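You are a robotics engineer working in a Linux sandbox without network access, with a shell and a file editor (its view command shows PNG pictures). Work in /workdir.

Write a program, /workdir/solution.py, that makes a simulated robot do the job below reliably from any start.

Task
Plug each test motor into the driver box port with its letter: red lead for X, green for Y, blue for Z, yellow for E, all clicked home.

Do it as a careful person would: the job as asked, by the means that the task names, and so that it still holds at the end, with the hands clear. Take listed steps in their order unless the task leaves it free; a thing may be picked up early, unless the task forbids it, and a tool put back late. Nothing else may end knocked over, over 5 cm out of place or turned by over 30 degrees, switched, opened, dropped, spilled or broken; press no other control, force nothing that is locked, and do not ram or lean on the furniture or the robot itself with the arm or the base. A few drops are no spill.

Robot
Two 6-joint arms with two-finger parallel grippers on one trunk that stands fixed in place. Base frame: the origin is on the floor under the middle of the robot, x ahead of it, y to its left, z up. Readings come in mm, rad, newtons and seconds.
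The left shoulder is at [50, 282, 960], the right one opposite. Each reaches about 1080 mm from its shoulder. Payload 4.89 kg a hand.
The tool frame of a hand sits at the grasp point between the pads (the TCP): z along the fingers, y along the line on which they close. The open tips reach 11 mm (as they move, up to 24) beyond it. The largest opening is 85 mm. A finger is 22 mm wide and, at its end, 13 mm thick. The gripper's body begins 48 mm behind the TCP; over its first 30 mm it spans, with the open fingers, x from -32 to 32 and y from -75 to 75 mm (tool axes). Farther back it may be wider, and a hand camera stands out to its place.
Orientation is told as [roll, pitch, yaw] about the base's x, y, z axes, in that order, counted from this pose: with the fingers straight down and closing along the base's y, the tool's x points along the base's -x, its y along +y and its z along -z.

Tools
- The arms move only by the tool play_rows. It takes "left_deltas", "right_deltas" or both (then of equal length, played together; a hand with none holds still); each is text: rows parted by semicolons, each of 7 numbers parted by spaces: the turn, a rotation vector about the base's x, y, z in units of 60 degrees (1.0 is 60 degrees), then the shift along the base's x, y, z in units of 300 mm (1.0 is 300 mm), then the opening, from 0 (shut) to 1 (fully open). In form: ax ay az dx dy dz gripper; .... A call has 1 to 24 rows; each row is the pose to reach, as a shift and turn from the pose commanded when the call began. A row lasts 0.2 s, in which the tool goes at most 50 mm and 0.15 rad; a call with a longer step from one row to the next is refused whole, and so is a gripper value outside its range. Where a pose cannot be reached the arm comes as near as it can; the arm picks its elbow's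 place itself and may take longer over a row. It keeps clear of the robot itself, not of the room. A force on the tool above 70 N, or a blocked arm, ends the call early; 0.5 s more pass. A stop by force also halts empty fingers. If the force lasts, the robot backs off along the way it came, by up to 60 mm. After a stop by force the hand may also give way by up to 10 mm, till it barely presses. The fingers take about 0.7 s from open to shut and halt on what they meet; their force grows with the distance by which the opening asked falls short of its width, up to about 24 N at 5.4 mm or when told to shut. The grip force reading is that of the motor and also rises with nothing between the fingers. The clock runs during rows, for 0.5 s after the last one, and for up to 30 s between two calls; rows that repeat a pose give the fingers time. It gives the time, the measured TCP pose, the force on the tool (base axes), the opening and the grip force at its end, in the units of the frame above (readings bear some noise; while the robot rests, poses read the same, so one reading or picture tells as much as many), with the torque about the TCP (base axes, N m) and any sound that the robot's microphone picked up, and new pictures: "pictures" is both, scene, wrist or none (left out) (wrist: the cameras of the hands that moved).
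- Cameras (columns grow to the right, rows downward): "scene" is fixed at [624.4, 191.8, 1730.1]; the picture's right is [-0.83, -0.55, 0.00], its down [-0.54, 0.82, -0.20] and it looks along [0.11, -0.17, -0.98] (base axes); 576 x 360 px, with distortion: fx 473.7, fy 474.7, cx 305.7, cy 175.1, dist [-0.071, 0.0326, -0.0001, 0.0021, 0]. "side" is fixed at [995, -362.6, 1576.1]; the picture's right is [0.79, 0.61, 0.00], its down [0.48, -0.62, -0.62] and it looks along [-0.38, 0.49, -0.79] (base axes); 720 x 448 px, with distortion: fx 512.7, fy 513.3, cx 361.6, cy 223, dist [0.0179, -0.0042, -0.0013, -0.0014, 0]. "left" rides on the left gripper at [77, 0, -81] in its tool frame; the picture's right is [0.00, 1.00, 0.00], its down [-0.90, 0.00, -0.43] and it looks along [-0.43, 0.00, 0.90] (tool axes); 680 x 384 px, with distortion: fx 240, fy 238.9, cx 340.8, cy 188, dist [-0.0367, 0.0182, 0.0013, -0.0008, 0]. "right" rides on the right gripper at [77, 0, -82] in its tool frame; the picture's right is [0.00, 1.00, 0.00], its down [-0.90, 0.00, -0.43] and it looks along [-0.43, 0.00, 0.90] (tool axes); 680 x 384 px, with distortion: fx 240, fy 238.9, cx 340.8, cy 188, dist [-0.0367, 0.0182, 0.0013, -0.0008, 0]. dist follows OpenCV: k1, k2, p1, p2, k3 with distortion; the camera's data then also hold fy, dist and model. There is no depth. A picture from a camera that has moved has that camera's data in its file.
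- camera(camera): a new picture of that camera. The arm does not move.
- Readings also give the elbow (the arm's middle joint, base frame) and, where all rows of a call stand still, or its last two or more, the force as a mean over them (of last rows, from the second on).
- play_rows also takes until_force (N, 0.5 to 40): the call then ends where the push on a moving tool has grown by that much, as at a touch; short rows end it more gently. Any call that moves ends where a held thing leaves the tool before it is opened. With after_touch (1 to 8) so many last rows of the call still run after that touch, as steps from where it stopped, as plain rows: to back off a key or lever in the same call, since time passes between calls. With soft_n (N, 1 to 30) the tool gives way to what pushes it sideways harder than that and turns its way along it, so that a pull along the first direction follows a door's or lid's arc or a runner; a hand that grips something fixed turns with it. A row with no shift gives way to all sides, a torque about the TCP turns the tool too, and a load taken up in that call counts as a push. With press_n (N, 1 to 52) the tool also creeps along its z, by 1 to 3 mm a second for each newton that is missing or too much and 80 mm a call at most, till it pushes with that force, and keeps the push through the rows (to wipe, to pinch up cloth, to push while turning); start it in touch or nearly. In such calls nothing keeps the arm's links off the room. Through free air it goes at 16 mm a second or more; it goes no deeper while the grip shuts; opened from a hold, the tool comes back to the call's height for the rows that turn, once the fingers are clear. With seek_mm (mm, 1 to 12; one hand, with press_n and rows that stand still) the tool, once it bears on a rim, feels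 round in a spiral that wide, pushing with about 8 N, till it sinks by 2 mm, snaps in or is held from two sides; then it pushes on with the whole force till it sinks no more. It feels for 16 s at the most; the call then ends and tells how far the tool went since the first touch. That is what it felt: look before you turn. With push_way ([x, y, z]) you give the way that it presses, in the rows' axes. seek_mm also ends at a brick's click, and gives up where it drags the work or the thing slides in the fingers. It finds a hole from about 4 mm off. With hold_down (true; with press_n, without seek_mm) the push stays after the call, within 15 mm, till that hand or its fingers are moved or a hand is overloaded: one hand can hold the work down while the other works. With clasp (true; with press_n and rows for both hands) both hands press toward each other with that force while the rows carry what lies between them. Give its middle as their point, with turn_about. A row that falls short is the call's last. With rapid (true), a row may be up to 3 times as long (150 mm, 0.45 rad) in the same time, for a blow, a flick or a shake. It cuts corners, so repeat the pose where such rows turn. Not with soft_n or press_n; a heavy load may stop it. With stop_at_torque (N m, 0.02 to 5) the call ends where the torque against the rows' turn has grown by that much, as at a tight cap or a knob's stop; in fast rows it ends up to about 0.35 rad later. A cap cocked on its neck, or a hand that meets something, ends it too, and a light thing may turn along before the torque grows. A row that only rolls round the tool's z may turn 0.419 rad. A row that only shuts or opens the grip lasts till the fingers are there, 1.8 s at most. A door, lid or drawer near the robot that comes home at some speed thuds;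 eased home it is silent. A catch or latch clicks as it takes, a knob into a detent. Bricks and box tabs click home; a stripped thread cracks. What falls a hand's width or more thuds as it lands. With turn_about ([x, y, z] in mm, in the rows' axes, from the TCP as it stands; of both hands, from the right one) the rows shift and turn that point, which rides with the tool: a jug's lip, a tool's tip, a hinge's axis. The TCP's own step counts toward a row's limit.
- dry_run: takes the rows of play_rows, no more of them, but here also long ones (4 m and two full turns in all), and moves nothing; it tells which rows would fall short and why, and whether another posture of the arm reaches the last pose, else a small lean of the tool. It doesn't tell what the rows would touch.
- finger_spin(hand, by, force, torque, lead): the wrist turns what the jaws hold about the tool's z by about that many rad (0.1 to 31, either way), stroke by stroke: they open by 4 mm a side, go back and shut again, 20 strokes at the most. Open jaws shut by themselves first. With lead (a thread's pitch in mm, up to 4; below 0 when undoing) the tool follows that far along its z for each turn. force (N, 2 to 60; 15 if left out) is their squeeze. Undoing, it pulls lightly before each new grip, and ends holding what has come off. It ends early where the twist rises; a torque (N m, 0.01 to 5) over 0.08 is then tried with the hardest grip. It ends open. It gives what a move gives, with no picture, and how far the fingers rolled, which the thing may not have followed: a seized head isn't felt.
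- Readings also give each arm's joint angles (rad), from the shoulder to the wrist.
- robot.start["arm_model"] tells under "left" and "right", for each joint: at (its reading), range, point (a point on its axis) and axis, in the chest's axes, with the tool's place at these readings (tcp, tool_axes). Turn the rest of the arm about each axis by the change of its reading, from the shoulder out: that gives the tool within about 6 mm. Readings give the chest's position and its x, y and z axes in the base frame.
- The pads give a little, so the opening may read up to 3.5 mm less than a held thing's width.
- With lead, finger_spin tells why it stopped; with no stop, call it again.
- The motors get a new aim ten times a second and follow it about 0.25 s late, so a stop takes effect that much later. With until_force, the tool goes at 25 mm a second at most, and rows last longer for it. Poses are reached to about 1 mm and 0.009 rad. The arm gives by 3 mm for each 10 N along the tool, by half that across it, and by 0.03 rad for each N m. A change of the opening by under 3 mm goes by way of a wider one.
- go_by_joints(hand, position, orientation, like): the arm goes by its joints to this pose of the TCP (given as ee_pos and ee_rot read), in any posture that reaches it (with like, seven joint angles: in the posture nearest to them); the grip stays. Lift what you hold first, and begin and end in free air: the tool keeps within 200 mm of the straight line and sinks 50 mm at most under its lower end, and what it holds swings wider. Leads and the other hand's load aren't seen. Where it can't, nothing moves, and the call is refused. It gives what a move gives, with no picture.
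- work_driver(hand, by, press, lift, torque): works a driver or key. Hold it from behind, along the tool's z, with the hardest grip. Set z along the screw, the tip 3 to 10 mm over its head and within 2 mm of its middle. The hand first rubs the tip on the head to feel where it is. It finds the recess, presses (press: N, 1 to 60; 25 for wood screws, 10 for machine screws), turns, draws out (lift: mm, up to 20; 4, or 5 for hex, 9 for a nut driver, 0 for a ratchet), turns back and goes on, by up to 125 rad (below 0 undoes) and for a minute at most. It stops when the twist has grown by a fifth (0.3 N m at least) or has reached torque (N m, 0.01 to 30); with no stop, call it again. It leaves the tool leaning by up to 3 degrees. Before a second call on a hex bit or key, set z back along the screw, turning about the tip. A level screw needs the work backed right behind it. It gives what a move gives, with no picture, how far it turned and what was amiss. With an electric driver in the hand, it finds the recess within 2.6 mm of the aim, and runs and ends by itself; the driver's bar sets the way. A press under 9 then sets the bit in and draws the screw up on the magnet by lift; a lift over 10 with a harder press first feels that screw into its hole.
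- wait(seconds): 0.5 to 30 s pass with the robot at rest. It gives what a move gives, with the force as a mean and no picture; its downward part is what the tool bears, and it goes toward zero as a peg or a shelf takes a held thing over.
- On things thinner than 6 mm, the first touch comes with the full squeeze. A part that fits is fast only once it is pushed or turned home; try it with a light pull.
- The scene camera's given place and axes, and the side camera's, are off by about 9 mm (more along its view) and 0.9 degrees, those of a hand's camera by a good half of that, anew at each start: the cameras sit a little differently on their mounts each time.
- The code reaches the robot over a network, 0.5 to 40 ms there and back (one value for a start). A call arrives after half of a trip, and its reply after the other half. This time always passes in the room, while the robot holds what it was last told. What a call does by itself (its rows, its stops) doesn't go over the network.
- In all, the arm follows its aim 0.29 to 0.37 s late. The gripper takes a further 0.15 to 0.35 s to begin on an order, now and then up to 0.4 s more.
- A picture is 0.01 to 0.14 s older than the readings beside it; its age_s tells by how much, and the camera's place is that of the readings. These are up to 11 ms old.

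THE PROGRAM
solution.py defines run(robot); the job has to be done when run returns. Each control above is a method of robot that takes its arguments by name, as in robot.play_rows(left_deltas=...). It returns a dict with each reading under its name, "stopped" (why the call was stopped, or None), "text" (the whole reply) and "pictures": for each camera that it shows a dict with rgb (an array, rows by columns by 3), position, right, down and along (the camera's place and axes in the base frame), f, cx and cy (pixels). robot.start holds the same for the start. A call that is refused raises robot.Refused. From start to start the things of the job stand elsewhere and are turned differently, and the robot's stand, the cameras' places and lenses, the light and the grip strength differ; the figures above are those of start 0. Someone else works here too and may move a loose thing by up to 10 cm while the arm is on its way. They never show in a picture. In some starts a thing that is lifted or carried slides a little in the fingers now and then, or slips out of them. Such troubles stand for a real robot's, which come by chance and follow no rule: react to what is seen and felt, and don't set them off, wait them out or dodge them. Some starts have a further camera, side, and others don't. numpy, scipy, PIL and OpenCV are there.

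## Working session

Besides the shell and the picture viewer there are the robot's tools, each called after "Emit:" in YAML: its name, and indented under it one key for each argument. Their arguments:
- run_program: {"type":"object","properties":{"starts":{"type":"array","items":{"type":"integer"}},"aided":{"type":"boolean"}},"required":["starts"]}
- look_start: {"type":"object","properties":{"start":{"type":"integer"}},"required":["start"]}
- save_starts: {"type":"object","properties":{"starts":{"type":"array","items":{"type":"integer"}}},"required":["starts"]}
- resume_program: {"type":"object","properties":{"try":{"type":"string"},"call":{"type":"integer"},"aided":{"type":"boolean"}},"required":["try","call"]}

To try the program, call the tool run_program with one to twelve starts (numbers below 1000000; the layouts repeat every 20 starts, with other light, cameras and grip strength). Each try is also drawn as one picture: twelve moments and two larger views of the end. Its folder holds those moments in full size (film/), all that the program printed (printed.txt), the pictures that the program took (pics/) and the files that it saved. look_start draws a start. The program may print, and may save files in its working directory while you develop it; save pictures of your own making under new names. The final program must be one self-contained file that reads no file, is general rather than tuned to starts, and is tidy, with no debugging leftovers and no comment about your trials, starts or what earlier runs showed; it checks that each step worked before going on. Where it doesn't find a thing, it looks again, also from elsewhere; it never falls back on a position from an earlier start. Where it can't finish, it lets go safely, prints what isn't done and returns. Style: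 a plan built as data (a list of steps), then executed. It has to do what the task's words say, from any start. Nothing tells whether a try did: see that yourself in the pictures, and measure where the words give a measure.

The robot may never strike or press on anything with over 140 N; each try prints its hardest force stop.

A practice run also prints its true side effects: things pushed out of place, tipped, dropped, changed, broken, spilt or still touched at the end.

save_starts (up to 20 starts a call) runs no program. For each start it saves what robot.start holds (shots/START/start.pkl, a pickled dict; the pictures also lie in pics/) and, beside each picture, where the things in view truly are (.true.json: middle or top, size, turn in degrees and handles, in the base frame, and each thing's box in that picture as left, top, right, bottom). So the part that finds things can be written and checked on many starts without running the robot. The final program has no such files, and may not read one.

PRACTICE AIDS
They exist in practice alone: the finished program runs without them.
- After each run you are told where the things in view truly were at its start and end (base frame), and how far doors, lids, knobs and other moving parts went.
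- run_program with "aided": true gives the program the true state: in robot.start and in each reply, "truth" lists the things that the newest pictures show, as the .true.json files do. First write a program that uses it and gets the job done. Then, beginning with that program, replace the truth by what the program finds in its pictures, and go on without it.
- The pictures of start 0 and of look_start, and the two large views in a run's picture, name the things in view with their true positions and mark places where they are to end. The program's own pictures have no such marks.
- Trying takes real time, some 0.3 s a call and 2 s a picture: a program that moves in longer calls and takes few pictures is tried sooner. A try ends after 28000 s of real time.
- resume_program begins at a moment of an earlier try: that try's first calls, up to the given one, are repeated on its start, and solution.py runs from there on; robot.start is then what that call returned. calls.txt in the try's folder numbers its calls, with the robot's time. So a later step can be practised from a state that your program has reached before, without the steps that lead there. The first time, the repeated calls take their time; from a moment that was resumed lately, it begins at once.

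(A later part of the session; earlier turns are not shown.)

```bash
cd /workdir && cat src/g_job.py src/z_debug.py
```

```text
# ---------------------------------------------------------------- finding the rig

LOOKOUTS = ((600, 330, 1120, 0, -15), (720, 160, 1120, 0, 0), (520, 420, 1180, 0, -25))
CLOSE_LOOKS = (((-30, 125, 60, 0, -25), (-45, 160, 90, 40, -10), (-10, 130, 115, -30, -5)),
               ((-45, 115, 75, 0, -20), (-60, 190, 80, 25, -20), (-20, 120, 130, 10, -5)))
OVERVIEWS = ((-105, 100, 200, 0, 0, -10), (-60, 130, 230, 10, -5, -14), (-150, 110, 170, -10, -10, -12))
PARKED = (-190, 295, 230)


def mirrored(x, y, z, yaw=0.0, pitch=0.0, roll=0.0):
    """A pose for the left hand and its mirror image for the right."""
    return {hand: place(x, SIDE[hand] * y, z, SIDE[hand] * yaw, pitch, SIDE[hand] * roll) for hand in HANDS}


def view_from(arms, frame, pose, pictures="wrist"):
    """Pictures with both hands at a pose and its mirror image."""
    goals = {hand: [frame @ goal] for hand, goal in mirrored(*pose).items()}
    if arms.move(goals, rest=2, pictures=pictures):
        arms.move(goals, rest=2, pictures=pictures)
    return arms.views()


def locate_rig(arms):
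    """Find the rig, set the arms' frame on it and calibrate the hand cameras. Gives its sockets, or None."""
    arms.grip = {hand: 4.0 for hand in HANDS}
    views = [view for view in arms.views() if not view.hand]
    for attempt, lookout in enumerate((None,) + LOOKOUTS):
        if lookout:
            views = view_from(arms, arms.frame, lookout, "both")
        rough = find_rig(views, lone=True)
        if rough is None:
            continue
        views = view_from(arms, rough, OVERVIEWS[0])
        rig = find_rig(views)
        if rig is None:
            continue
        for pose in CLOSE_LOOKS[attempt % 2] + OVERVIEWS[:1]:
            views += view_from(arms, rig, pose)
        marks = rig_marks()
        result = calibrate(views, rig, marks)
        if result:
            arms.frame, arms.mounts = result
            return [Socket(f"{name} {mark.letter}", LEAD_OF[mark.letter], mark.middle[1]) for mark in marks
                    for kind, name in (("box top", "port"), ("motor", "motor")) if mark.kind == kind]
    return None


# ---------------------------------------------------------------- the job

@dataclass
class Step:
    """One step of the plan: "clear" moves stray plugs away from a socket, "plug" plugs its lead in."""
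    action: str
    socket: Socket


class Job:
    def __init__(self, arms, sockets):
        self.arms, self.sockets = arms, sockets
        self.scene = None
        self.pulled = []

    def mate(self, socket):
        """The socket for the same lead's other end."""
        return next(s for s in self.sockets if s.colour == socket.colour and s is not socket)

    # -------- looking

    def survey(self):
        """Find the loose plugs, and check that those that were clicked home are still there."""
        loose, missing = {}, list(TINT)
        for pose in OVERVIEWS:
            views = view_from(self.arms, place(0, 0, 0), pose)
            for colour in list(missing):
                home = [s for s in self.sockets if s.colour == colour and s.clicked]
                for socket in home:
                    socket.clicked = likeness(views, colour, [socket.seat])[0][0] > 0.35
                home = [s for s in home if s.clicked]
                found = find_plugs(views, colour) if len(home) < 2 else []
                found = [p for p in found if all(np.linalg.norm(p.pose.p - s.seat.p) > 12 for s in home)][:2 - len(home)]
                loose[colour] = max(loose.get(colour, []), found, key=len)
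                if len(loose[colour]) + len(home) == 2:
                    missing.remove(colour)
            if not missing:
                break
        self.scene = Scene(self.arms, self.sockets, views, [plug for plugs in loose.values() for plug in plugs])
        note("survey", self.scene)  #DBG

    def plug_for(self, socket):
        """The loose plug that goes to a socket: the lead's left one to its left socket."""
        plugs = [plug for plug in self.scene.loose if plug.colour == socket.colour]
        leftward = np.sign(socket.y - self.mate(socket).y)
        if len(plugs) == 1 and not self.mate(socket).clicked and leftward * plugs[0].pose.R[1, 0] < 0:
            return None
        return max(plugs, key=lambda plug: 1000 * socket.holds(plug.pose) + leftward * plug.pose.p[1], default=None)

    def in_hand(self, view, colour, expected, spread):
        """The pose of the held plug in the hand's frame, or None if the picture doesn't show it there."""
        start = view.pose @ expected
        tries = [start @ place(x, 0, z, 0, pitch) for x in range(-8, 9, 2) for z in (0, -3) for pitch in (-12, 0, 12)]
        outline_only = view.whole()
        fill = likeness([outline_only], colour, [start] + tries)[0]
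        first = start if fill[0] > fill.max() - 0.15 else tries[int(np.argmax(fill)) - 1]
        pose = fit_plug([outline_only], colour, first, spread, start)
        note("in hand", colour, view, start, pose)  #DBG
        return view.pose.inv() @ pose if likeness([outline_only], colour, [pose])[0][0] > 0.6 else None

    # -------- planning

    def make_plan(self):
        """The steps that are left: a lead that is half done first, then the leads from the rig outward."""
        def lead_rank(colour):
            plugs = [plug for plug in self.scene.loose if plug.colour == colour]
            begun = any(s.clicked for s in self.sockets if s.colour == colour)
            return (not begun, min((-plug.pose.p[0] for plug in plugs), default=300)
                    + 60 * sum(self.scene.covered(plug) for plug in plugs))

        def end_rank(socket):
            plug = self.plug_for(socket)
            grasp = plug and not self.scene.covered(plug) and self.scene.by_sides(plug, socket)
            other = self.plug_for(self.mate(socket))
            drag = max(np.linalg.norm(other.pose.p - socket.seat.p) - 300, 0) if other else 0
            return (grasp.cost if grasp else 10) + drag / 50

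        plan = []
        for colour in sorted(TINT, key=lead_rank):
            ends = sorted((s for s in self.sockets if s.colour == colour and not s.clicked), key=end_rank)
            plan += [Step("clear", socket) for socket in ends] + [Step("plug", socket) for socket in ends]
        return plan

    def do(self, step):
        """Carry out a step; tells if its aim was reached."""
        note("step", step.action, step.socket.name)  #DBG
        return self.clear(step.socket) if step.action == "clear" else self.plug_in(step.socket)

    def clear(self, socket):
        """Move plugs out from under the place of a socket's plug and cable, and those of its own lead from the rig."""
        for _ in range(3):
            for other in (s for s in self.sockets if not s.clicked):
                plug = self.plug_for(other)
                if plug is None or plug.pose.p[0] < -62 or other.holds(plug.pose):
                    continue
                beneath = other.colour != socket.colour and abs(plug.pose.p[1] - socket.y) < 45
                if beneath or (other is socket and not self.scene.by_sides(plug, other)):
                    self.make_room(plug, other, 0)
                    self.survey()
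                    break
            else:
                break
        return True

    def plug_in(self, socket):
        """Get the lead's plug into a socket, making room for the fingers where they need it."""
        refused = moves = 0
        for _ in range(6):
            plug = self.plug_for(socket)
            grasp = plug and not refused and not self.scene.covered(plug) and self.scene.by_sides(plug, socket)
            if grasp:
                refused = self.seat(plug, socket, grasp) == "no room"
            else:
                refused, moves = False, moves + 1
                self.make_room(plug, socket, moves - 1)
            self.survey()
            if socket.clicked:
                return True
        return False

    # -------- taking hold

    def hover(self, grasp):
        """Bring a hand over its grasp and the other out of the way. Gives the picture from there."""
        arms, above = self.arms, grasp.pose.shifted(48 * EZ)
        arms.grip[grasp.hand] = grasp.opening
        arms.move({hand: [above.shifted(35 * EZ), above] if hand == grasp.hand else [parked, parked]
                   for hand, parked in mirrored(*PARKED).items()})
        arms.reach({grasp.hand: above}, 3.0)
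        return arms.look(grasp.hand)[0]

    def look_closer(self, plug, grasp):
        """Correct a plug's pose from over its grasp; tells if it still lies there."""
        views, lying = [self.hover(grasp)], levelled(plug.pose)
        tries = [lying @ place(x, y, 0, yaw) for x in (0, -4, 4) for y in (0, -4, 4) for yaw in (0, -15, 15)]
        pose = fit_plug(views, plug.colour, search_plug(views, plug.colour, tries), (4, 4, 0.7, 3, 3, 15), lying)
        (fill,), (ends,) = likeness(views, plug.colour, [pose])
        note("closer", plug.colour, views[0], plug.pose, pose, fill, ends)  #DBG
        plug.pose, self.scene.views = pose, views
        return fill > 0.55 and ends > 0.25

    def descend(self, grasp, force):
        """Lower the open fingers to a grasp, or till they touch. Tells how far over it they are."""
        arms, hand = self.arms, grasp.hand
        arms.grip[hand] = grasp.opening
        arms.move({hand: [grasp.pose.shifted(z * EZ) for z in (40, 22)]})
        if not arms.reach({hand: grasp.pose.shifted(22 * EZ)}, 0.7):
            return np.inf
        arms.move({hand: [grasp.pose]}, pace=2.5, until_force=force)
        return arms.pose(hand).p[2] - grasp.pose.p[2]

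    def shut(self, hand):
        """Shut the fingers; gives the opening that is left."""
        self.arms.set_grip(hand, 0.0, rest=0)
        return self.arms.opening(hand)

    def let_go(self, hand, opening):
        """Open the fingers and lift them clear."""
        self.arms.set_grip(hand, opening)
        pose = self.arms.pose(hand)
        self.arms.move({hand: [pose.shifted([-2 * (pose.p[0] > -30), 0, 20]), pose.shifted([-10, 0, 65])]}, pace=25, rest=0)

    def set_down(self, hand, path, opening):
        """Carry what is held along a path whose last leg ends on whatever lies there, and let go."""
        if not self.arms.move({hand: path[:-1]}, pace=15):
            self.arms.move({hand: path[-1:]}, pace=3, rest=0, until_force=2)
        self.let_go(hand, opening)

    # -------- making room

    def make_room(self, plug, socket, tried):
        """Move a plug to where it can be taken by its sides: by its ends if they are free, else by its cable."""
        grasp = plug and tried % 2 == 0 and not self.scene.covered(plug) and self.scene.by_ends(plug, socket)
        if grasp:
            self.move_by_ends(plug, socket, grasp)
        else:
            self.move_by_cable(plug, socket)

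    def move_by_ends(self, plug, socket, grasp):
        hand = grasp.hand
        before = levelled(plug.pose)
        if not self.look_closer(plug, grasp):
            return
        spot = grasp.path[-1] @ grasp.pose.inv() @ before
        grasp = self.scene.by_ends(plug, socket, [hand])
        if grasp is None:
            return
        note("ends", grasp)  #DBG
        end = spot @ levelled(plug.pose).inv() @ grasp.pose
        grasp.pose = grasp.pose.shifted(-3 * EZ)
        if self.descend(grasp, 2.0) < 6:
            self.arms.move({hand: [self.arms.pose(hand).shifted(0.4 * EZ)]})
            if self.shut(hand) > 15:
                return self.set_down(hand, [self.arms.pose(hand).shifted(14 * EZ), end.shifted(14 * EZ), end], 33.0)
        self.let_go(hand, 33.0)

    def move_by_cable(self, plug, socket):
        mate = self.mate(socket)
        other = mate.seat if mate.clicked else getattr(self.plug_for(mate), "pose", None)
        boots = [pose([BOOT_END - 3, 0, 0]) for pose in (plug and plug.pose, other) if pose]
        if not boots:
            return
        cable = trace_cable(self.scene.views, socket.colour, *boots)
        if plug is None:
            plug, cable = Plug(socket.colour, place(0, 0, 0)), cable[::-1]
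        grasp = self.scene.by_cable(plug, socket, cable, self.pulled[-2:])
        note("cable", grasp, cable)  #DBG
        if grasp is None:
            return
        self.pulled.append(np.r_[grasp.pose.p[:2], BODY[2]])
        view = self.hover(grasp)
        across = np.arange(-12, 12.1, 0.5)
        flat = place(*grasp.pose.p[:2], 2.5, grasp.pose.heading)
        shown = agreed(colour_at([view], socket.colour, flat(np.mgrid[-8:9:4.0, -12:12.1:0.5, 0:1][..., 0].T))).mean(axis=1)
        if shown.max() < 0.4:
            return
        grasp.pose = grasp.pose.shifted(flat.R[:, 1] * across[np.argmax(ndimage.uniform_filter1d(shown, 9))] - 2.5 * EZ)
        if self.descend(grasp, 2.0) < 5:
            self.arms.move({grasp.hand: [self.arms.pose(grasp.hand).shifted(0.8 * EZ)]})
            if 1.0 < self.shut(grasp.hand) < 5.5:
                return self.set_down(grasp.hand, grasp.path, 16.0)
        self.let_go(grasp.hand, 18.0)

    # -------- plugging in

    def seat(self, plug, socket, grasp):
        """Take a plug by its sides and click it into its socket. Tells what went wrong, if anything."""
        arms, hand = self.arms, grasp.hand
        if not self.look_closer(plug, grasp):
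            return "moved"
        grasp = not self.scene.covered(plug) and self.scene.by_sides(plug, socket, [hand])
        note("sides", grasp)  #DBG
        if not grasp:
            return "no room"
        width = self.shut(hand) if self.descend(grasp, 4.0) < 2.5 else np.inf
        expected = arms.pose(hand).inv() @ levelled(plug.pose)
        held = place(expected.p[0], 0, expected.p[2], 0, np.degrees(np.arcsin(-expected.R[2, 0])))
        held = 14.2 < width < 17.8 and self.in_hand(arms.look(hand)[0], plug.colour, held, (2, 0.3, 0.5, 1, 4, 1))
        if not held:
            self.let_go(hand, grasp.opening)
            return "no room" if width > 5 else "moved"
        if not socket.holds(plug.pose) and not self.carry(hand, held, socket):
            self.let_go(hand, grasp.opening)
            return "slipped"
        socket.clicked = self.push_home(hand, held, socket)
        if socket.clicked:
            self.let_go(hand, 23.0)
            return None
        pose = arms.pose(hand)
        self.set_down(hand, [pose.shifted([-25, 0, 0]), pose.shifted([-80, 0, 5]), pose.shifted([-80, 0, -20])], 27.0)
        return "jammed"

    def carry(self, hand, held, socket):
        """Bring the held plug before its socket, turned early so that the cable bows away from the rig."""
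        start, mate = self.arms.pose(hand) @ held, self.mate(socket)
        y = (start.p[1] + socket.y) / 2
        if mate.clicked:
            y = np.clip(y, mate.y - 225, mate.y + 225)
        lifted = (start @ place(-15, 0, 0)).shifted([-5, 0, 42])
        path = [(start @ place(-5, 0, 0)).shifted(16 * EZ), lifted, place(min(start.p[0], -100), y, 52),
                place(-75, socket.y, 48), socket.seat.shifted([-24, 0, 6]), socket.seat.shifted([-15, 0, 0])]
        return not self.arms.move({hand: [pose @ held.inv() for pose in path]}, pace=28) and self.arms.opening(hand) > 14

    def push_home(self, hand, held, socket):
        """Push the held plug in till it clicks, aiming anew where it meets the rim."""
        arms = self.arms
        for attempt in range(4):
            held = self.in_hand(arms.look(hand)[0], socket.colour, held, (1.5, 0.3, 0.8, 1, 4, 1))
            if held is None:
                return False
            home = socket.seat @ held.inv()
            if not socket.holds(arms.pose(hand) @ held) or attempt:
                arms.reach({hand: home.shifted(-12 * EX)}, 0.35)
            note("aim", socket, held)  #DBG
            arms.move({hand: [home.shifted(8 * EX)]}, pace=1.5, rest=0, until_force=16)
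            note("pushed", socket, held)  #DBG
            if arms.heard("snap"):
                return True
            if attempt:
                arms.move({hand: [arms.pose(hand)]}, rest=3, press_n=16, seek_mm=5, push_way=list(arms.frame.R[:, 0]))
                if arms.heard("snap"):
                    return True
            if arms.opening(hand) < 14:
                return False
            arms.move({hand: [arms.pose(hand).shifted(-5 * EX)]}, pace=3)
        return False


def run(robot):
    arms = Arms(robot)
    sockets = locate_rig(arms)
    if sockets is None:
        print("Not done: the driver box and the motors weren't found, so no lead is plugged in.")
        return
    job = Job(arms, sockets)
    job.survey()
    for _ in range(3):
        for step in job.make_plan():
            job.do(step)
    left = [socket.name for socket in sockets if not socket.clicked]
    print("Not done: no plug is clicked home in " + ", ".join(left) + "." if left else "All four leads are clicked home.")


import pickle, time
np.set_printoptions(precision=1, suppress=True, linewidth=250)
_LOG = open("log.txt", "w"); _REC = []; _A = [None]; _N = [0]
def _say(*a): print(*a, file=_LOG, flush=True)
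def _e(p):
    e = Rotation.from_matrix(p.R).as_euler("xyz", degrees=True)
    return "(%.1f %.1f %.1f|%.0f %.0f %.0f)" % (*p.p, e[2], e[1], e[0])
def _truth(colour=None):
    t = _A[0].reply.get("truth")
    if not t: return []
    t = t["things"] if isinstance(t, dict) else t
    return [(q["name"].split()[0], _A[0].frame.inv() @ place(*q["centre"], q["yaw"] + 90, 90 - q["tilt"]) @ place(-4, 0, 0)) for q in t if "plug" in q["name"] and (not colour or q["name"].startswith(colour))]
def _near(colour, pose):
    T = _truth(colour)
    return "true " + _e(min(T, key=lambda t: np.linalg.norm(t[1].p - pose.p))[1]) if T else ""
def trace(arms, paths, options):
    _A[0] = arms; r = arms.reply; _N[0] += 1
    known = ("time_s", "left_", "right_", "chest", "left joints", "right joints", "stopped in")
    extra = [l[:150] for l in r["text"].split("\n") if l and not l.startswith(known)]
    _say("   #%d %.1f" % (_N[0], r["time_s"]), *["%s%s off %s F%s o%.1f" % (h[0], _e(arms.pose(h)), arms.pose(h).p - paths[h][-1].p, arms.force(h), arms.opening(h)) for h in paths], {k: v for k, v in options.items() if k != "push_way"} or "", (r["stopped"] or "")[:110], extra or "")
    if r.get("pictures"):
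        q = dict(r); q["n"] = _N[0]; _REC.append(q)
def note(kind, *a):
    if kind == "survey":
        _say("survey", [s.name for s in a[0].sockets if s.clicked], *["%s%s" % (p.colour[0], _e(p.pose)) for p in a[0].loose])
        for c, q in _truth():
            if not any(p.colour == c and np.linalg.norm(p.pose.p - q.p) < 4 and abs(wrap(p.pose.heading - q.heading)) < 12 for p in a[0].loose) and not any(s.clicked and np.linalg.norm(s.seat.p - q.p) < 2.5 for s in a[0].sockets):
                _say("  MISMATCH", c, _e(q))
    elif kind == "in hand":
        _say(" in hand", a[0], _e(a[2]), "->", _e(a[3]), _near(a[0], a[3]), "rel", _e(a[1].pose.inv() @ a[3]))
    elif kind == "closer":
        _say(" closer", a[0], _e(a[2]), "->", _e(a[3]), _near(a[0], a[3]), "%.2f %.2f" % a[4:])
    elif kind in ("sides", "ends", "cable"):
        g = a[0]; _say(" " + kind, g and (g.hand, _e(g.pose), g.opening, round(float(g.cost), 2), g.path and _e(g.path[-1])))
    elif kind in ("aim", "pushed"):
        h = min(HANDS, key=lambda h: np.linalg.norm(_A[0].pose(h).p - a[0].seat.p))
        _say(" " + kind, _e(a[0].seat.inv() @ _A[0].pose(h) @ a[1]))
    else: _say(kind, *a)
_run = run
def run(robot):
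    t = time.time()
    try: _run(robot)
    finally:
        pickle.dump(_REC, open("rec.pkl", "wb"))
        if _A[0]: pickle.dump((_A[0].frame.p, _A[0].frame.R, _A[0].mounts), open("cal.pkl", "wb")); _say("rig", _e(_A[0].frame), "real", round(time.time() - t))
```

```bash
cd /workdir && cat dev.py t7.py viz.py t14.py; ls runs; ls runs/008_start63; grep -v "^   #" runs/008_start63/log.txt | head -80
```

```text
import glob,pickle,time,sys,json,os
src=''.join(open(f).read() for f in sorted(glob.glob('/workdir/src/[a-y]_*.py')))
open("/workdir/built.py","w").write(src+"\ndef note(*a): pass\ndef trace(*a): pass\n")
from built import *
np.set_printoptions(precision=2,suppress=True,linewidth=200)
class Fake:
    def __init__(s,r): s.start=r
def arms_of(r,rig=None,mounts=None):
    a=Arms(Fake(r))
    if rig is not None: a.frame=rig
    if mounts: a.mounts=mounts
    return a
def views_of(r,rig=None,mounts=None): return arms_of(r,rig,mounts).views()
def things(r):
    t=r['truth']; return t['things'] if isinstance(t,dict) else t
def true_plugs(r,rig):
    out=[]
    for q in things(r):
        if 'plug' in q['name']:
            out.append((q['name'].split()[0],rig.inv()@place(*q['centre'],q['yaw']+90,90-q['tilt'])@place(-4,0,0)))
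    return out
def save(name,im): cv2.imwrite('/workdir/v/'+name+'.png',np.clip(im,0,255).astype(np.uint8)[...,::-1] if im.ndim==3 else np.clip(im,0,255).astype(np.uint8))
from dev import *
def load(d):
    rec=pickle.load(open(d+'/rec.pkl','rb'))
    c=pickle.load(open(d+'/cal.pkl','rb'))
    rig,mounts=c if len(c)==2 else (Pose(c[0],c[1]),c[2])
    return rec,rig,mounts
def eul(p): return Rotation.from_matrix(p.R).as_euler('xyz',degrees=True)
if __name__=='__main__':
  E=[]
  for d in sorted(glob.glob('runs/00[67]*')):
    rec,rig,mounts=load(d)
    r=rec[-1]; V=views_of(r,rig,mounts); T=true_plugs(r,rig); t=time.time()
    P=[p for c in TINT for p in find_plugs(V,c)]
    print(d,len(P),len(T),round(time.time()-t,1),np.array([p.score for p in P]))
    for c,q in T:
        m=[p for p in P if p.colour==c and np.linalg.norm(p.pose.p-q.p)<12]
        if not m: print('   missed',c,q.p,q.heading); continue
        s=q.step_to(m[0].pose); s[3:]=np.degrees(s[3:]); E.append(s)
        if (abs(s)>[2,2,2,10,8,6]).any(): print('   off',c,q.p,round(q.heading),s)
  print(np.mean(E,0),np.std(E,0))
from dev import *
def crop(v,pose,colour=None,size=50,zoom=5,held=False,true=None):
    c=v.project(pose.p); o=np.round(c-size/2).astype(int)
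    im=cv2.warpAffine(v.rgb,np.array([[zoom,0,-o[0]*zoom+zoom/2-.5],[0,zoom,-o[1]*zoom+zoom/2-.5]],float),(size*zoom,size*zoom),flags=cv2.INTER_CUBIC)
    im=np.clip(im,0,255).astype(np.uint8).copy()
    f=lambda uv:tuple(np.round((uv-o)*zoom+zoom/2-.5).astype(int))
    for P,col in((pose,(255,255,255)),(true,(0,255,255))):
        if P is None: continue
        C=v.project(P(corners(-BODY,BODY)))
        for i in range(8):
            for b in(1,2,4):
                if not i&b: cv2.line(im,f(C[i]),f(C[i|b]),col,1)
        cv2.circle(im,f(v.project(P([20,0,0]))),3,col,1)
    if colour:
        pts,found,out=find_edges(v,colour,pose,1.0)
        for p in found+out*ROUNDING*v.focus[0]/np.linalg.norm(pose.p-v.camera.p): cv2.circle(im,f(p),2,(255,0,255),-1)
    return im
def sheet(name,ims,n=6):
    ims=ims+[np.zeros_like(ims[0])]*(-len(ims)%n)
    save(name,np.vstack([np.hstack(ims[i:i+n]) for i in range(0,len(ims),n)]))
from viz import *
from t7 import load,eul
for d in sorted(glob.glob('runs/008_start6[34]'))+sorted(glob.glob('runs/007*'))[:4]:
    rec,rig,mounts=load(d)
    V=[v for r in rec[:5] for v in views_of(r,None,mounts)]; marks=rig_marks(); read_letters(V,rig,marks)
    S=[(v,m,*match_mark(v,rig,m,2.0)) for v in V for m in marks]; S=[(v,m,uv) for v,m,s,uv in S if s>0.7]
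    rel={h:[v.pose.inv()@v.told for v in V if v.hand==h] for h in HANDS}
    dev=np.array([rel[h][0].step_to(x) for h in HANDS for x in rel[h][1:]])
    out=[]
    for mode in ('told','tcp','tcp pos','tcp rot'):
        for v in V:
            if not hasattr(v,'t0'): v.t0=v.told
            t=v.pose@rel[v.hand][0]
            v.told={'told':v.t0,'tcp':t,'tcp pos':Pose(t.p,v.t0.R),'tcp rot':Pose(v.t0.p,t.R)}[mode]
        r2,m2,mis=adjust(S,rig,mounts); out.append((mode,round(float(mis),3),(r2.p-[round(r2.p[0]/50-.76)*50+38,round(r2.p[1]/50-.4)*50+20,740]).round(2).tolist(),round(float(r2.heading),2)))
    print(d,dev.std(0)*[1,1,1,1000,1000,1000],*out[:2],out[2][:2],out[3][:2])
002_start0
003_start0
004_start0
005_start6
006_start21
006_start22
006_start24
006_start27
007_start40
007_start43
007_start46
007_start47
007_start48
007_start56
008_start63
008_start64
008_start66
cal.pkl
calls.txt
film
film.png
log.txt
pics
printed.txt
rec.pkl
solution.py
survey [] r(-69.2 210.4 5.8|88 1 2) r(-93.2 -161.0 4.5|-92 -3 4) g(-160.7 82.3 6.2|94 3 0) g(-137.0 -288.7 5.9|-87 2 -1) b(-126.3 -38.9 5.8|-99 1 2) b(-55.5 324.7 7.5|80 1 -1) y(-49.8 99.3 5.5|90 1 -3) y(-42.3 -272.1 6.1|-87 2 1)
step clear port E
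step clear motor E
step plug port E
 closer yellow (-42.3 -272.1 6.1|-87 2 1) -> (-41.6 -272.2 5.8|-88 2 1) true (-42.8 -273.0 6.4|-89 0 0) 0.97 1.00
 sides ('right', '(-41.6 -270.7 7.9|-88 -20 8)', 27.0, 1.31, None)
 in hand yellow (-40.3 -272.1 6.2|-85 -0 8) -> (-39.6 -271.4 6.1|-85 1 6) true (-41.0 -272.0 6.4|-87 0 0) rel (0.4 0.8 -3.6|0 22 -1)
 in hand yellow (-28.7 -57.3 23.7|-0 0 0) -> (-28.3 -58.0 23.8|0 1 0) true (-28.2 -58.8 24.4|-3 1 0) rel (0.8 0.1 -3.6|1 22 -1)
 aim (-12.0 -0.4 0.8|-0 0 0)
 pushed (-4.5 0.8 0.6|0 0 1)
 in hand yellow (-22.2 -58.2 26.0|0 -0 0) -> (-22.2 -58.2 26.1|0 2 -0) true (-22.2 -59.0 26.4|-1 0 0) rel (0.8 0.1 -3.6|1 25 -1)
 aim (-11.8 -0.4 -0.5|0 0 -0)
 pushed (-0.6 0.4 0.1|0 1 -0)
survey ['port E'] r(-68.9 210.6 5.9|87 1 2) r(-92.7 -161.1 4.1|-92 -3 4) g(-160.6 82.5 6.1|93 3 0) g(-136.5 -289.2 4.8|-88 0 -1) b(-134.5 -36.0 5.5|-104 1 0) b(-55.2 325.2 7.4|80 0 -1) y(-33.3 149.3 6.5|58 3 -3)
step plug motor E
 closer yellow (-33.3 149.3 6.5|58 3 -3) -> (-33.7 148.8 5.9|59 2 0) true (-32.7 149.5 6.4|59 0 0) 0.98 0.88
 sides ('left', '(-34.5 147.5 5.3|59 -20 0)', 27.0, 0.51, None)
 in hand yellow (-33.9 148.9 6.0|59 -0 0) -> (-34.2 149.7 5.8|59 2 -1) true (-33.7 149.5 6.4|59 0 0) rel (2.9 0.7 -1.2|-1 22 -1)
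 in hand yellow (-27.7 148.7 25.7|-0 0 -0) -> (-26.4 148.6 25.0|-0 -2 -0) true (-26.6 147.9 26.5|1 2 0) rel (3.9 0.6 -2.3|-1 20 -1)
 aim (-11.6 -0.2 0.2|-0 -0 -0)
 pushed (1.3 -0.1 -0.6|-0 0 0)
survey ['port E', 'motor E'] r(-69.0 210.4 5.8|87 2 2) r(-92.8 -161.3 3.9|-93 -3 4) g(-160.6 82.3 5.9|94 3 0) g(-136.8 -289.7 4.6|-87 -0 -2) b(-134.6 -36.5 5.8|-103 0 -1) b(-55.2 325.1 7.2|80 0 -1)
step clear port Z
step clear motor Z
step plug port Z
 closer blue (-55.2 325.1 7.2|80 0 -1) -> (-54.8 325.3 5.6|80 2 0) true (-53.8 326.1 6.4|80 0 0) 0.98 1.00
 sides ('left', '(-55.1 323.8 5.3|80 -20 0)', 27.0, 0.13, None)
 in hand blue (-55.1 325.3 6.0|80 0 -0) -> (-55.9 325.4 5.9|79 2 -1) true (-54.8 326.1 6.4|80 0 0) rel (0.5 0.8 1.3|-0 22 -1)
 in hand blue (-28.7 -18.7 23.8|0 -0 0) -> (-28.0 -18.7 23.0|0 1 -0) true (-26.1 -19.1 23.6|1 3 0) rel (0.9 0.8 0.3|-0 23 -1)
 aim (-11.6 0.2 -0.2|-0 0 -0)
 pushed (-1.6 0.0 0.1|-0 0 -0)
survey ['port Z', 'port E', 'motor E'] r(-68.3 210.4 5.6|85 1 -2) r(-93.2 -161.0 4.6|-93 -2 4) g(-161.9 81.6 6.2|92 2 1) g(-136.7 -289.2 5.7|-87 1 -1) b(-137.2 -49.3 6.9|-70 5 2)
step plug motor Z
 closer blue (-137.2 -49.3 6.9|-70 5 2) -> (-136.2 -48.6 6.1|-71 1 -1) true (-137.4 -49.9 6.4|-72 0 0) 0.99 1.00
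 sides ('right', '(-136.7 -47.2 7.3|-71 -12 0)', 27.0, 1.08, None)
 in hand blue (-134.8 -48.1 6.0|-71 0 -0) -> (-133.4 -49.5 5.9|-71 4 -1) true (-134.5 -50.0 6.4|-70 0 0) rel (1.6 0.8 -1.6|-1 16 -1)
 in hand blue (-25.8 -224.2 25.3|-0 0 0) -> (-26.2 -224.9 25.1|0 1 1) true (-26.6 -225.0 26.6|-0 4 -0) rel (1.1 0.1 -1.7|0 17 -0)
 aim (-11.6 0.8 -1.7|-0 0 -0)
 pushed (-0.9 -0.4 -0.8|-0 1 -0)
survey ['port Z', 'port E', 'motor E', 'motor Z'] r(-68.6 210.2 5.6|85 1 -1) r(-93.4 -161.1 4.9|-93 -3 4) g(-162.1 81.5 6.2|92 3 1) g(-136.9 -289.7 5.4|-87 -0 -1)
step clear port X
step clear motor X
step plug port X
 closer red (-68.6 210.2 5.6|85 1 -1) -> (-68.8 209.8 5.5|86 2 0) true (-67.7 210.1 6.4|86 0 0) 0.97 1.00
 sides ('left', '(-68.9 208.3 5.3|86 -20 -0)', 27.0, 0.18, None)
 in hand red (-67.7 209.7 6.0|86 0 0) -> (-68.6 209.8 5.8|85 3 -1) true (-67.7 210.1 6.4|86 0 0) rel (2.1 0.9 -1.2|-0 23 -1)
 in hand red (-28.7 57.2 24.7|0 -0 -0) -> (-27.5 56.9 24.1|0 -3 -1) true (-27.9 55.9 25.8|1 6 0) rel (3.0 0.6 -2.2|-0 20 -1)
 aim (-12.2 -0.7 -0.6|0 0 -0)
 pushed (0.5 -0.1 -0.9|-0 1 -0)
survey ['port X', 'port Z', 'port E', 'motor E', 'motor Z'] r(-91.0 -162.9 4.3|-95 -2 4) g(-162.1 81.8 5.9|92 3 1) g(-136.9 -289.6 5.2|-88 1 -1)
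step plug motor X
 closer red (-91.0 -162.9 4.3|-95 -2 4) -> (-90.2 -162.2 5.6|-96 1 -0) true (-92.1 -162.9 6.4|-96 0 0) 0.98 1.00
 sides ('right', '(-90.1 -160.7 7.3|-96 -12 0)', 27.0, 1.09, None)
survey ['port X', 'port Z', 'port E', 'motor E', 'motor Z'] r(-90.7 -163.1 3.9|-95 -2 4) g(-161.9 81.8 5.7|92 4 1) g(-136.7 -290.5 4.1|-88 0 -2)
 closer red (-90.7 -163.1 3.9|-95 -2 4) -> (-91.3 -162.2 5.6|-97 -1 3) true (-92.1 -162.9 6.4|-96 0 0) 1.00 1.00
 ends ('right', '(-91.3 -162.2 9.3|-7 0 0)', 32.0, 0.15, '(-66.3 -162.2 9.3|-7 0 0)')
survey ['port X', 'port Z', 'port E', 'motor E', 'motor Z'] r(-84.8 -176.9 6.3|-58 2 -0) g(-162.0 81.7 6.1|92 3 0) g(-136.6 -289.8 5.2|-88 1 -1)
 closer red (-84.8 -176.9 6.3|-58 2 -0) -> (-83.9 -176.5 5.9|-63 1 -0) true (-84.3 -177.3 6.4|-63 0 0) 0.99 1.00
 sides ('right', '(-84.6 -175.2 7.3|-63 -12 -0)', 27.0, 1.09, None)
 in hand red (-84.7 -177.0 6.0|-63 -0 0) -> (-83.4 -177.8 5.8|-62 1 -0) true (-84.4 -177.4 6.4|-62 1 0) rel (2.6 0.8 -1.7|0 13 -1)
 in hand red (-26.7 -148.2 23.1|-0 -0 0) -> (-27.2 -148.6 22.4|0 2 1) true (-27.4 -149.0 22.6|-0 3 0) rel (2.0 0.4 -2.3|0 15 -0)
 aim (-11.6 -0.4 0.2|0 -0 -0)
 pushed (-0.7 -0.2 -0.5|-0 1 0)
survey ['port X', 'port Z', 'port E', 'motor E', 'motor X', 'motor Z'] g(-162.4 81.9 6.2|90 3 1) g(-136.9 -289.7 5.3|-88 0 -2)
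step clear port Y
step clear motor Y
step plug port Y
 closer green (-136.9 -289.7 5.3|-88 0 -2) -> (-136.5 -288.5 5.8|-86 2 -0) true (-138.1 -288.8 6.4|-86 0 0) 0.97 1.00
 sides ('right', '(-136.6 -287.1 5.3|-86 -20 0)', 27.0, 0.07, None)
 in hand green (-134.9 -288.4 6.0|-86 0 -0) -> (-133.7 -288.2 5.7|-86 1 -1) true (-135.1 -288.8 6.4|-86 0 0) rel (0.4 1.2 1.1|-0 21 -1)
 in hand green (-23.8 19.7 25.6|0 0 -0) -> (-23.6 18.8 25.4|1 1 0) true (-23.0 18.9 26.4|-0 1 0) rel (0.5 0.3 0.9|0 22 -0)
 aim (-13.5 0.0 0.5|0 -0 0)
 pushed (-0.0 -0.1 -0.3|0 1 -0)
survey ['port X', 'port Y', 'port Z', 'port E', 'motor E', 'motor X', 'motor Z'] g(-185.1 171.2 6.1|50 0 1)
step plug motor Y
 closer green (-185.1 171.2 6.1|50 0 1) -> (-185.2 171.1 5.6|50 2 0) true (-184.1 171.3 6.4|50 0 0) 0.97 1.00
 sides ('left', '(-186.2 170.0 5.3|50 -20 0)', 27.0, 0.04, None)
 in hand green (-184.7 170.7 6.0|50 -0 0) -> (-185.1 171.1 5.7|50 2 -1) true (-184.1 171.3 6.4|50 0 0) rel (1.5 0.6 -0.0|-0 22 -1)
 in hand green (-29.0 224.7 25.7|-0 0 -0) -> (-27.5 224.6 25.1|-0 -1 -0) true (-27.4 223.9 26.6|1 3 0) rel (2.7 0.5 -1.2|-0 21 -1)
 aim (-12.0 0.2 0.8|0 0 0)
```

```bash
cd /workdir && head -40 runs/008_start63/log.txt | cut -c1-260; cat runs/008_start66/log.txt | cut -c1-200
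```

```text
   #1 6.0 l(728.4 176.6 943.8|-0 0 -10) off [0.5 0.1 0.8] F[ 0.9 -0.2 -0.1] o4.2 r(726.0 -26.1 942.8|-0 -0 10) off [-1.9 -2.5 -0.2] F[0.7 0.3 0.1] o3.9 {'pictures': 'wrist'}  
   #2 12.8 l(780.4 180.0 826.8|0 -25 0) off [-3.5  0.2 -0.6] F[0.8 0.3 0.3] o4.2 r(788.1 -68.2 827.0|0 -25 -0) off [ 4.2  2.  -0.3] F[ 0.4 -0.3  0.2] o3.9 {'pictures': 'wrist'}  
   #3 15.1 l(770.8 215.3 857.3|40 -10 0) off [ 1.9  0.4 -0.1] F[-0.1  0.2 -0.4] o4.2 r(765.5 -105.1 858.4|-40 -10 0) off [-3.4  0.   1. ] F[-0.3  0.1 -0. ] o3.9 {'pictures': 'wrist'}  
   #4 18.2 l(804.9 184.2 882.1|-30 -5 0) off [ 1.  -0.7 -0.3] F[-0.1 -0.  -0. ] o4.2 r(804.8 -74.0 882.0|30 -5 -0) off [ 1.   1.2 -0.4] F[0.1 0.2 0.1] o3.9 {'pictures': 'wrist'}  
   #5 20.4 l(708.3 153.8 968.0|0 -0 -10) off [-0.6 -1.   0.6] F[-0.7 -0.2  0.5] o4.2 r(710.0 -45.2 968.4|0 -1 10) off [ 1.1 -0.   1. ] F[-0.4  0.3  0.3] o3.9 {'pictures': 'wrist'}  
   #6 29.4 l(600.9 332.6 1118.5|0 -15 -0) off [ 0.9  2.6 -1.5] F[-0.2  0.6  0.3] o4.2 r(603.1 -333.2 1118.8|-0 -15 0) off [ 3.1 -3.2 -1.2] F[-0.1 -0.8  0.1] o3.9 {'pictures': 'both'}  
   #7 39.9 l(732.5 171.0 939.9|0 0 -10) off [-0.5  0.1  1.6] F[ 0.6 -0.2 -0.2] o4.2 r(732.1 -25.5 935.9|0 0 10) off [-0.9  3.7 -2.4] F[0.5 0.5 0. ] o3.9 {'pictures': 'wrist'}  
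   #8 47.3 l(794.0 185.9 810.1|-0 -20 0) off [-0.5 -0.2  0.1] F[0.6 0.3 0.3] o4.2 r(791.9 -45.2 810.6|-0 -20 0) off [-2.6 -1.4  0.6] F[ 0.8 -0.3  0.2] o3.9 {'pictures': 'wrist'}  
   #9 49.2 l(780.4 260.4 814.7|25 -20 -0) off [ 0.9 -0.7 -0.3] F[-0.   0.2 -0.1] o4.2 r(777.6 -117.9 817.5|-25 -20 0) off [-1.9  1.   2.5] F[-0.1 -0.4  0.3] o3.9 {'pictures': 'wrist'}  
   #10 50.9 l(820.2 190.3 864.6|10 -5 0) off [ 0.7 -0.8 -0.4] F[-0.2 -0.5  0.2] o4.2 r(819.5 -47.7 865.1|-10 -5 -0) off [0.  1.2 0.1] F[-0.   0.6  0.4] o3.9 {'pictures': 'wrist'}  
   #11 52.6 l(731.0 171.0 932.8|0 -0 -10) off [-3.5 -0.1 -2.2] F[-0.8 -0.4 -0.1] o4.2 r(735.3 -28.8 933.0|-0 -0 10) off [ 0.8  0.1 -2. ] F[-0.8  0.7 -0. ] o3.9 {'pictures': 'wrist'}  
   #12 59.6 l(-103.9 99.4 200.1|-0 -0 -10) off [ 1.1 -0.6  0.1] F[ 0.2 -0.   0.1] o4.2 r(-104.4 -99.9 201.3|0 -0 10) off [0.6 0.1 1.3] F[-0.1 -0.1 -0.1] o3.9 {'pictures': 'wrist'}  
survey [] r(-69.2 210.4 5.8|88 1 2) r(-93.2 -161.0 4.5|-92 -3 4) g(-160.7 82.3 6.2|94 3 0) g(-137.0 -288.7 5.9|-87 2 -1) b(-126.3 -38.9 5.8|-99 1 2) b(-55.5 324.7 7.5|80 1 -1) y(-49.8 99.3 5.5|90 1 -3) y(-42.3 -272.1 6.1|-87 2 1)
step clear port E
step clear motor E
step plug port E
   #13 65.9 l(-187.8 294.4 233.7|-0 -0 -0) off [ 2.2 -0.6  3.7] F[ 0.4 -0.5  0.7] o4.2 r(-42.4 -273.7 55.3|-87 -20 8) off [-0.1 -3.1 -0.6] F[0.  0.  0.8] o26.6   
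   #14 67.0 r(-42.5 -270.8 56.1|-87 -20 8) off [-0.2 -0.2  0.2] F[-0.7  0.1  0.3] o26.6   
   #15 67.8 r(-42.5 -270.8 56.2|-87 -20 8) off [ 0.  -0.   0.1] F[ 0.   0.3 -0. ] o26.6 {'pictures': 'wrist'}  
 closer yellow (-42.3 -272.1 6.1|-87 2 1) -> (-41.6 -272.2 5.8|-88 2 1) true (-42.8 -273.0 6.4|-89 0 0) 0.97 1.00
 sides ('right', '(-41.6 -270.7 7.9|-88 -20 8)', 27.0, 1.31, None)
   #16 69.3 r(-41.5 -269.4 30.0|-87 -20 8) off [0.1 1.4 0.1] F[ 0.2 -0.3 -0.1] o26.6   
   #17 70.4 r(-41.5 -270.7 29.9|-88 -20 8) off [ 0.1  0.  -0. ] F[ 0.1 -0.8  0.2] o26.6   
   #18 73.1 r(-40.9 -269.9 9.1|-88 -20 8) off [0.7 0.9 1.2] F[ 0.1 -0.5 -0.2] o26.6 {'until_force': 4.0}  
   #19 74.6 r(-40.9 -269.9 9.2|-88 -20 8) off [-0.  -0.   0.1] F[-0.2 -0.1  0.3] o16.4   
   #20 75.5 r(-40.9 -269.9 9.2|-88 -20 8) off [0. 0. 0.] F[-0.2 -0.2  0.5] o16.4 {'pictures': 'wrist'}  
 in hand yellow (-40.3 -272.1 6.2|-85 -0 8) -> (-39.6 -271.4 6.1|-85 1 6) true (-41.0 -272.0 6.4|-87 0 0) rel (0.4 0.8 -3.6|0 22 -1)
   #21 80.8 r(-30.4 -58.2 27.0|-1 -21 2) off [-1.7 -0.3 -1.7] F[-0.7 -0.1 -0.1] o16.4   
   #22 81.7 r(-30.4 -58.2 26.9|-1 -21 2) off [ 0.   0.  -0.1] F[-0.2 -0.2 -0.2] o16.4 {'pictures': 'wrist'}  
 in hand yellow (-28.7 -57.3 23.7|-0 0 0) -> (-28.3 -58.0 23.8|0 1 0) true (-28.2 -58.8 24.4|-3 1 0) rel (0.8 0.1 -3.6|1 22 -1)
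   #23 82.9 r(-26.5 -56.6 29.0|-1 -22 1) off [-0.4  0.5  0.3] F[-0.  -0.5  0. ] o16.4   
   #24 84.0 r(-24.3 -57.6 29.3|-2 -22 2) off [ 1.8 -0.4  0.6] F[-0.3  0.2 -0.2] o16.4   
   #25 85.0 r(-26.4 -56.6 28.4|-1 -22 2) off [-0.3  0.6 -0.2] F[ 0.3 -0.7  0. ] o16.4   
   #26 86.1 r(-26.1 -57.6 29.4|-2 -22 2) off [-0.  -0.4  0.8] F[ 0.4  0.3 -0.1] o16.4   
 aim (-12.0 -0.4 0.8|-0 0 0)
   #27 88.7 r(-18.6 -56.4 29.3|-1 -22 2) off [-12.4   0.8   0.6] F[ 4.4  2.9 -1.6] o16.4 {'until_force': 16} stopped in row 10 (right hand): the force on the tool changed by as much as was asked; the commanded pose now  
 pushed (-4.5 0.8 0.6|0 0 1)
   #28 90.0 r(-24.2 -58.4 29.2|-1 -22 2) off [-0.7 -2.  -0.1] F[ 0.2 -0.8 -0.4] o16.4   
   #29 90.9 r(-24.3 -58.4 29.1|-1 -22 2) off [-0.1  0.  -0.1] F[ 0.2 -0.1 -0.2] o16.4 {'pictures': 'wrist'}  
 in hand yellow (-22.2 -58.2 26.0|0 -0 0) -> (-22.2 -58.2 26.1|0 2 -0) true (-22.2 -59.0 26.4|-1 0 0) rel (0.8 0.1 -3.6|1 25 -1)
   #1 5.4 l(724.7 178.0 940.6|0 -0 -10) off [0.7 2.7 1.2] F[ 0.3 -0.4 -0.6] o4.6 r(723.1 -24.4 938.8|0 0 10) off [-1.   0.3 -0.6] F[0.2 0.4 0.2] o2.8 {'pictures': 'wrist'}  
   #2 12.4 l(782.5 181.8 823.3|-0 -25 -0) off [-1.9 -1.1  0.5] F[0.9 0.4 0.2] o4.2 r(784.3 -66.4 821.9|0 -25 -0) off [-0.1  0.7 -0.9] F[ 0.6 -0.1  0.2] o2.8 {'pictures': 'wrist'}  
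   #3 14.7 l(770.2 216.9 850.3|40 -10 0) off [ 0.8 -1.  -2.5] F[-0.3 -0.1  0. ] o5.1 r(770.9 -102.6 853.8|-40 -10 0) off [ 1.5 -0.5  1. ] F[-0.1 -0.1 -0.1] o2.8 {'pictures': 'wrist'}  
   #4 17.9 l(804.5 187.3 878.4|-30 -5 -0) off [ 0.  -0.6  0.6] F[0.3 0.1 0. ] o5.1 r(805.4 -72.5 878.4|30 -5 -0) off [ 0.9 -0.4  0.6] F[-0.1  0.  -0. ] o2.8 {'pictures': 'wrist'}  
   #5 20.1 l(709.4 158.0 963.6|-0 -0 -10) off [-0.   0.1  0.8] F[-0.8 -0.6  0.3] o5.1 r(708.2 -41.4 962.2|0 0 10) off [-1.2  0.7 -0.6] F[-0.6  0.5  0.5] o2.8 {'pictures': 'wrist'}  
   #6 30.7 l(598.9 330.5 1119.2|0 -15 -0) off [-1.1  0.5 -0.8] F[-0.2  0.7  0.3] o4.4 r(601.7 -328.6 1121.1|-0 -15 0) off [1.7 1.4 1.1] F[-0.2 -0.7  0.2] o2.8 {'pictures': 'both'}  
   #7 39.9 l(735.7 175.2 932.4|0 0 -10) off [ 0.5 -0.5  0.6] F[ 0.5 -0.4  0. ] o4.7 r(732.8 -24.8 930.9|0 -0 10) off [-2.4 -0.5 -0.9] F[ 0.2  0.8 -0.2] o2.8 {'pictures': 'wrist'}  
   #8 46.8 l(771.3 172.9 838.2|-0 -20 -0) off [1.1 0.3 0.5] F[0.8 0.3 0. ] o4.7 r(771.1 -58.0 838.3|0 -20 0) off [ 0.9 -0.5  0.6] F[ 0.8 -0.5  0.3] o2.8 {'pictures': 'wrist'}  
   #9 48.7 l(754.1 246.5 841.8|25 -20 0) off [-1.1 -1.1 -0.9] F[-0.1  0.7 -0. ] o4.2 r(756.0 -134.6 843.9|-25 -20 -0) off [ 0.8 -2.1  1.2] F[-0.1 -0.6 -0.1] o2.8 {'pictures': 'wrist'}  
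   #10 50.5 l(793.6 178.2 892.0|10 -5 0) off [-1.6  0.7 -0.7] F[ 0.  -0.4  0. ] o4.7 r(795.1 -60.2 893.1|-10 -5 0) off [-0.1  2.3  0.3] F[-0.3  0.7  0.4] o2.8 {'pictures': 'wrist'}  
   #11 52.2 l(713.1 157.4 962.9|0 -0 -10) off [ 2.9 -0.2  0.1] F[-1.2 -0.3 -0. ] o4.7 r(710.2 -42.9 962.5|-0 -0 10) off [-0.  -0.4 -0.3] F[-1.1  0.1  0.3] o2.8 {'pictures': 'wrist'}  
   #12 60.5 l(720.3 160.7 1120.1|0 0 0) off [0.3 0.7 0.1] F[-0.2  0.7  0.6] o4.6 r(717.4 -159.8 1119.9|-0 0 0) off [-2.6  0.2 -0.1] F[-0.6 -0.6  0.8] o2.8 {'pictures': 'both'}  
   #13 69.3 l(732.1 172.5 933.3|0 0 -10) off [-2.3 -1.3  1.6] F[ 0.1 -0.1 -0.4] o4.6 r(734.5 -27.5 931.8|0 0 10) off [ 0.1 -1.4  0.2] F[ 0.6  0.2 -0.8] o2.8 {'pictures': 'wrist'}  
   #14 76.8 l(786.2 182.9 820.3|0 -25 0) off [ 0.4  0.9 -1.2] F[0.8 0.2 0.4] o4.9 r(786.7 -67.3 820.4|-0 -25 0) off [ 0.9  0.7 -1.2] F[ 0.6 -0.2  0.4] o2.8 {'pictures': 'wrist'}  
   #15 79.1 l(772.4 217.0 851.6|40 -10 -0) off [ 1.6 -0.   0. ] F[-0.2 -0.1  0. ] o4.9 r(770.9 -103.2 850.9|-40 -10 -0) off [ 0.1 -0.2 -0.6] F[-0.3  0.   0.1] o2.8 {'pictures': 'wrist'}  
   #16 82.2 l(805.0 187.5 876.9|-30 -5 -0) off [-0.8  0.5  0.4] F[0.1 0.  0.2] o4.1 r(805.8 -74.0 877.4|30 -5 -0) off [-0.  -1.   0.8] F[ 0.2  0.4 -0. ] o2.8 {'pictures': 'wrist'}  
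   #17 84.4 l(710.7 157.2 961.1|0 0 -10) off [-0.1  0.2 -0.4] F[-0.6 -0.  -0.1] o4.6 r(710.9 -43.2 961.0|0 0 10) off [ 0.1 -0.2 -0.6] F[-0.7  0.1  0.2] o2.8 {'pictures': 'wrist'}  
   #18 96.5 l(520.8 418.8 1179.5|0 -25 0) off [ 0.8 -1.2 -0.5] F[-0.3  0.3  0.2] o4.6 r(520.1 -417.5 1180.4|-0 -25 0) off [0.1 2.5 0.4] F[-0.7 -0.7  0.3] o2.8 {'pictures': 'both'}  
   #19 106.1 l(726.8 180.8 945.6|0 -0 -10) off [0.8 1.3 0.1] F[ 0.7 -0.2 -0.1] o4.6 r(726.3 -21.6 944.8|0 -0 10) off [ 0.3 -1.2 -0.7] F[0.5 0.5 0.2] o2.8 {'pictures': 'wrist'}  
   #20 112.2 l(769.6 174.1 839.8|0 -20 0) off [0.2 0.9 0.7] F[1.2 0.3 0. ] o4.6 r(770.0 -55.4 838.5|-0 -20 0) off [ 0.6  1.4 -0.6] F[ 0.8 -0.5 -0.1] o2.8 {'pictures': 'wrist'}  
   #21 114.2 l(753.5 246.9 844.9|25 -20 0) off [-0.9 -1.3  0.8] F[-0.3  0.7  0.1] o4.5 r(754.5 -133.4 844.4|-25 -20 -0) off [ 0.  -1.6  0.3] F[ 0.2 -0.3 -0.2] o2.8 {'pictures': 'wrist'}  
   #22 115.9 l(793.0 178.5 893.4|10 -5 -0) off [-1.4  0.3 -0.7] F[-0.3 -0.4  0.1] o4.6 r(795.3 -61.7 895.3|-10 -5 0) off [0.8 0.1 1.2] F[-0.4  0.8  0.3] o2.8 {'pictures': 'wrist'}  
   #23 117.6 l(710.3 157.9 963.6|0 0 -10) off [ 0.8 -0.3 -0.6] F[-0.5 -0.3 -0.1] o4.6 r(708.2 -42.5 962.3|-0 -0 10) off [-1.2 -0.7 -1.9] F[-1.2 -0.1  0.2] o2.8 {'pictures': 'wrist'}  
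rig (0.0 0.0 0.0|0 0 0) real 196
```

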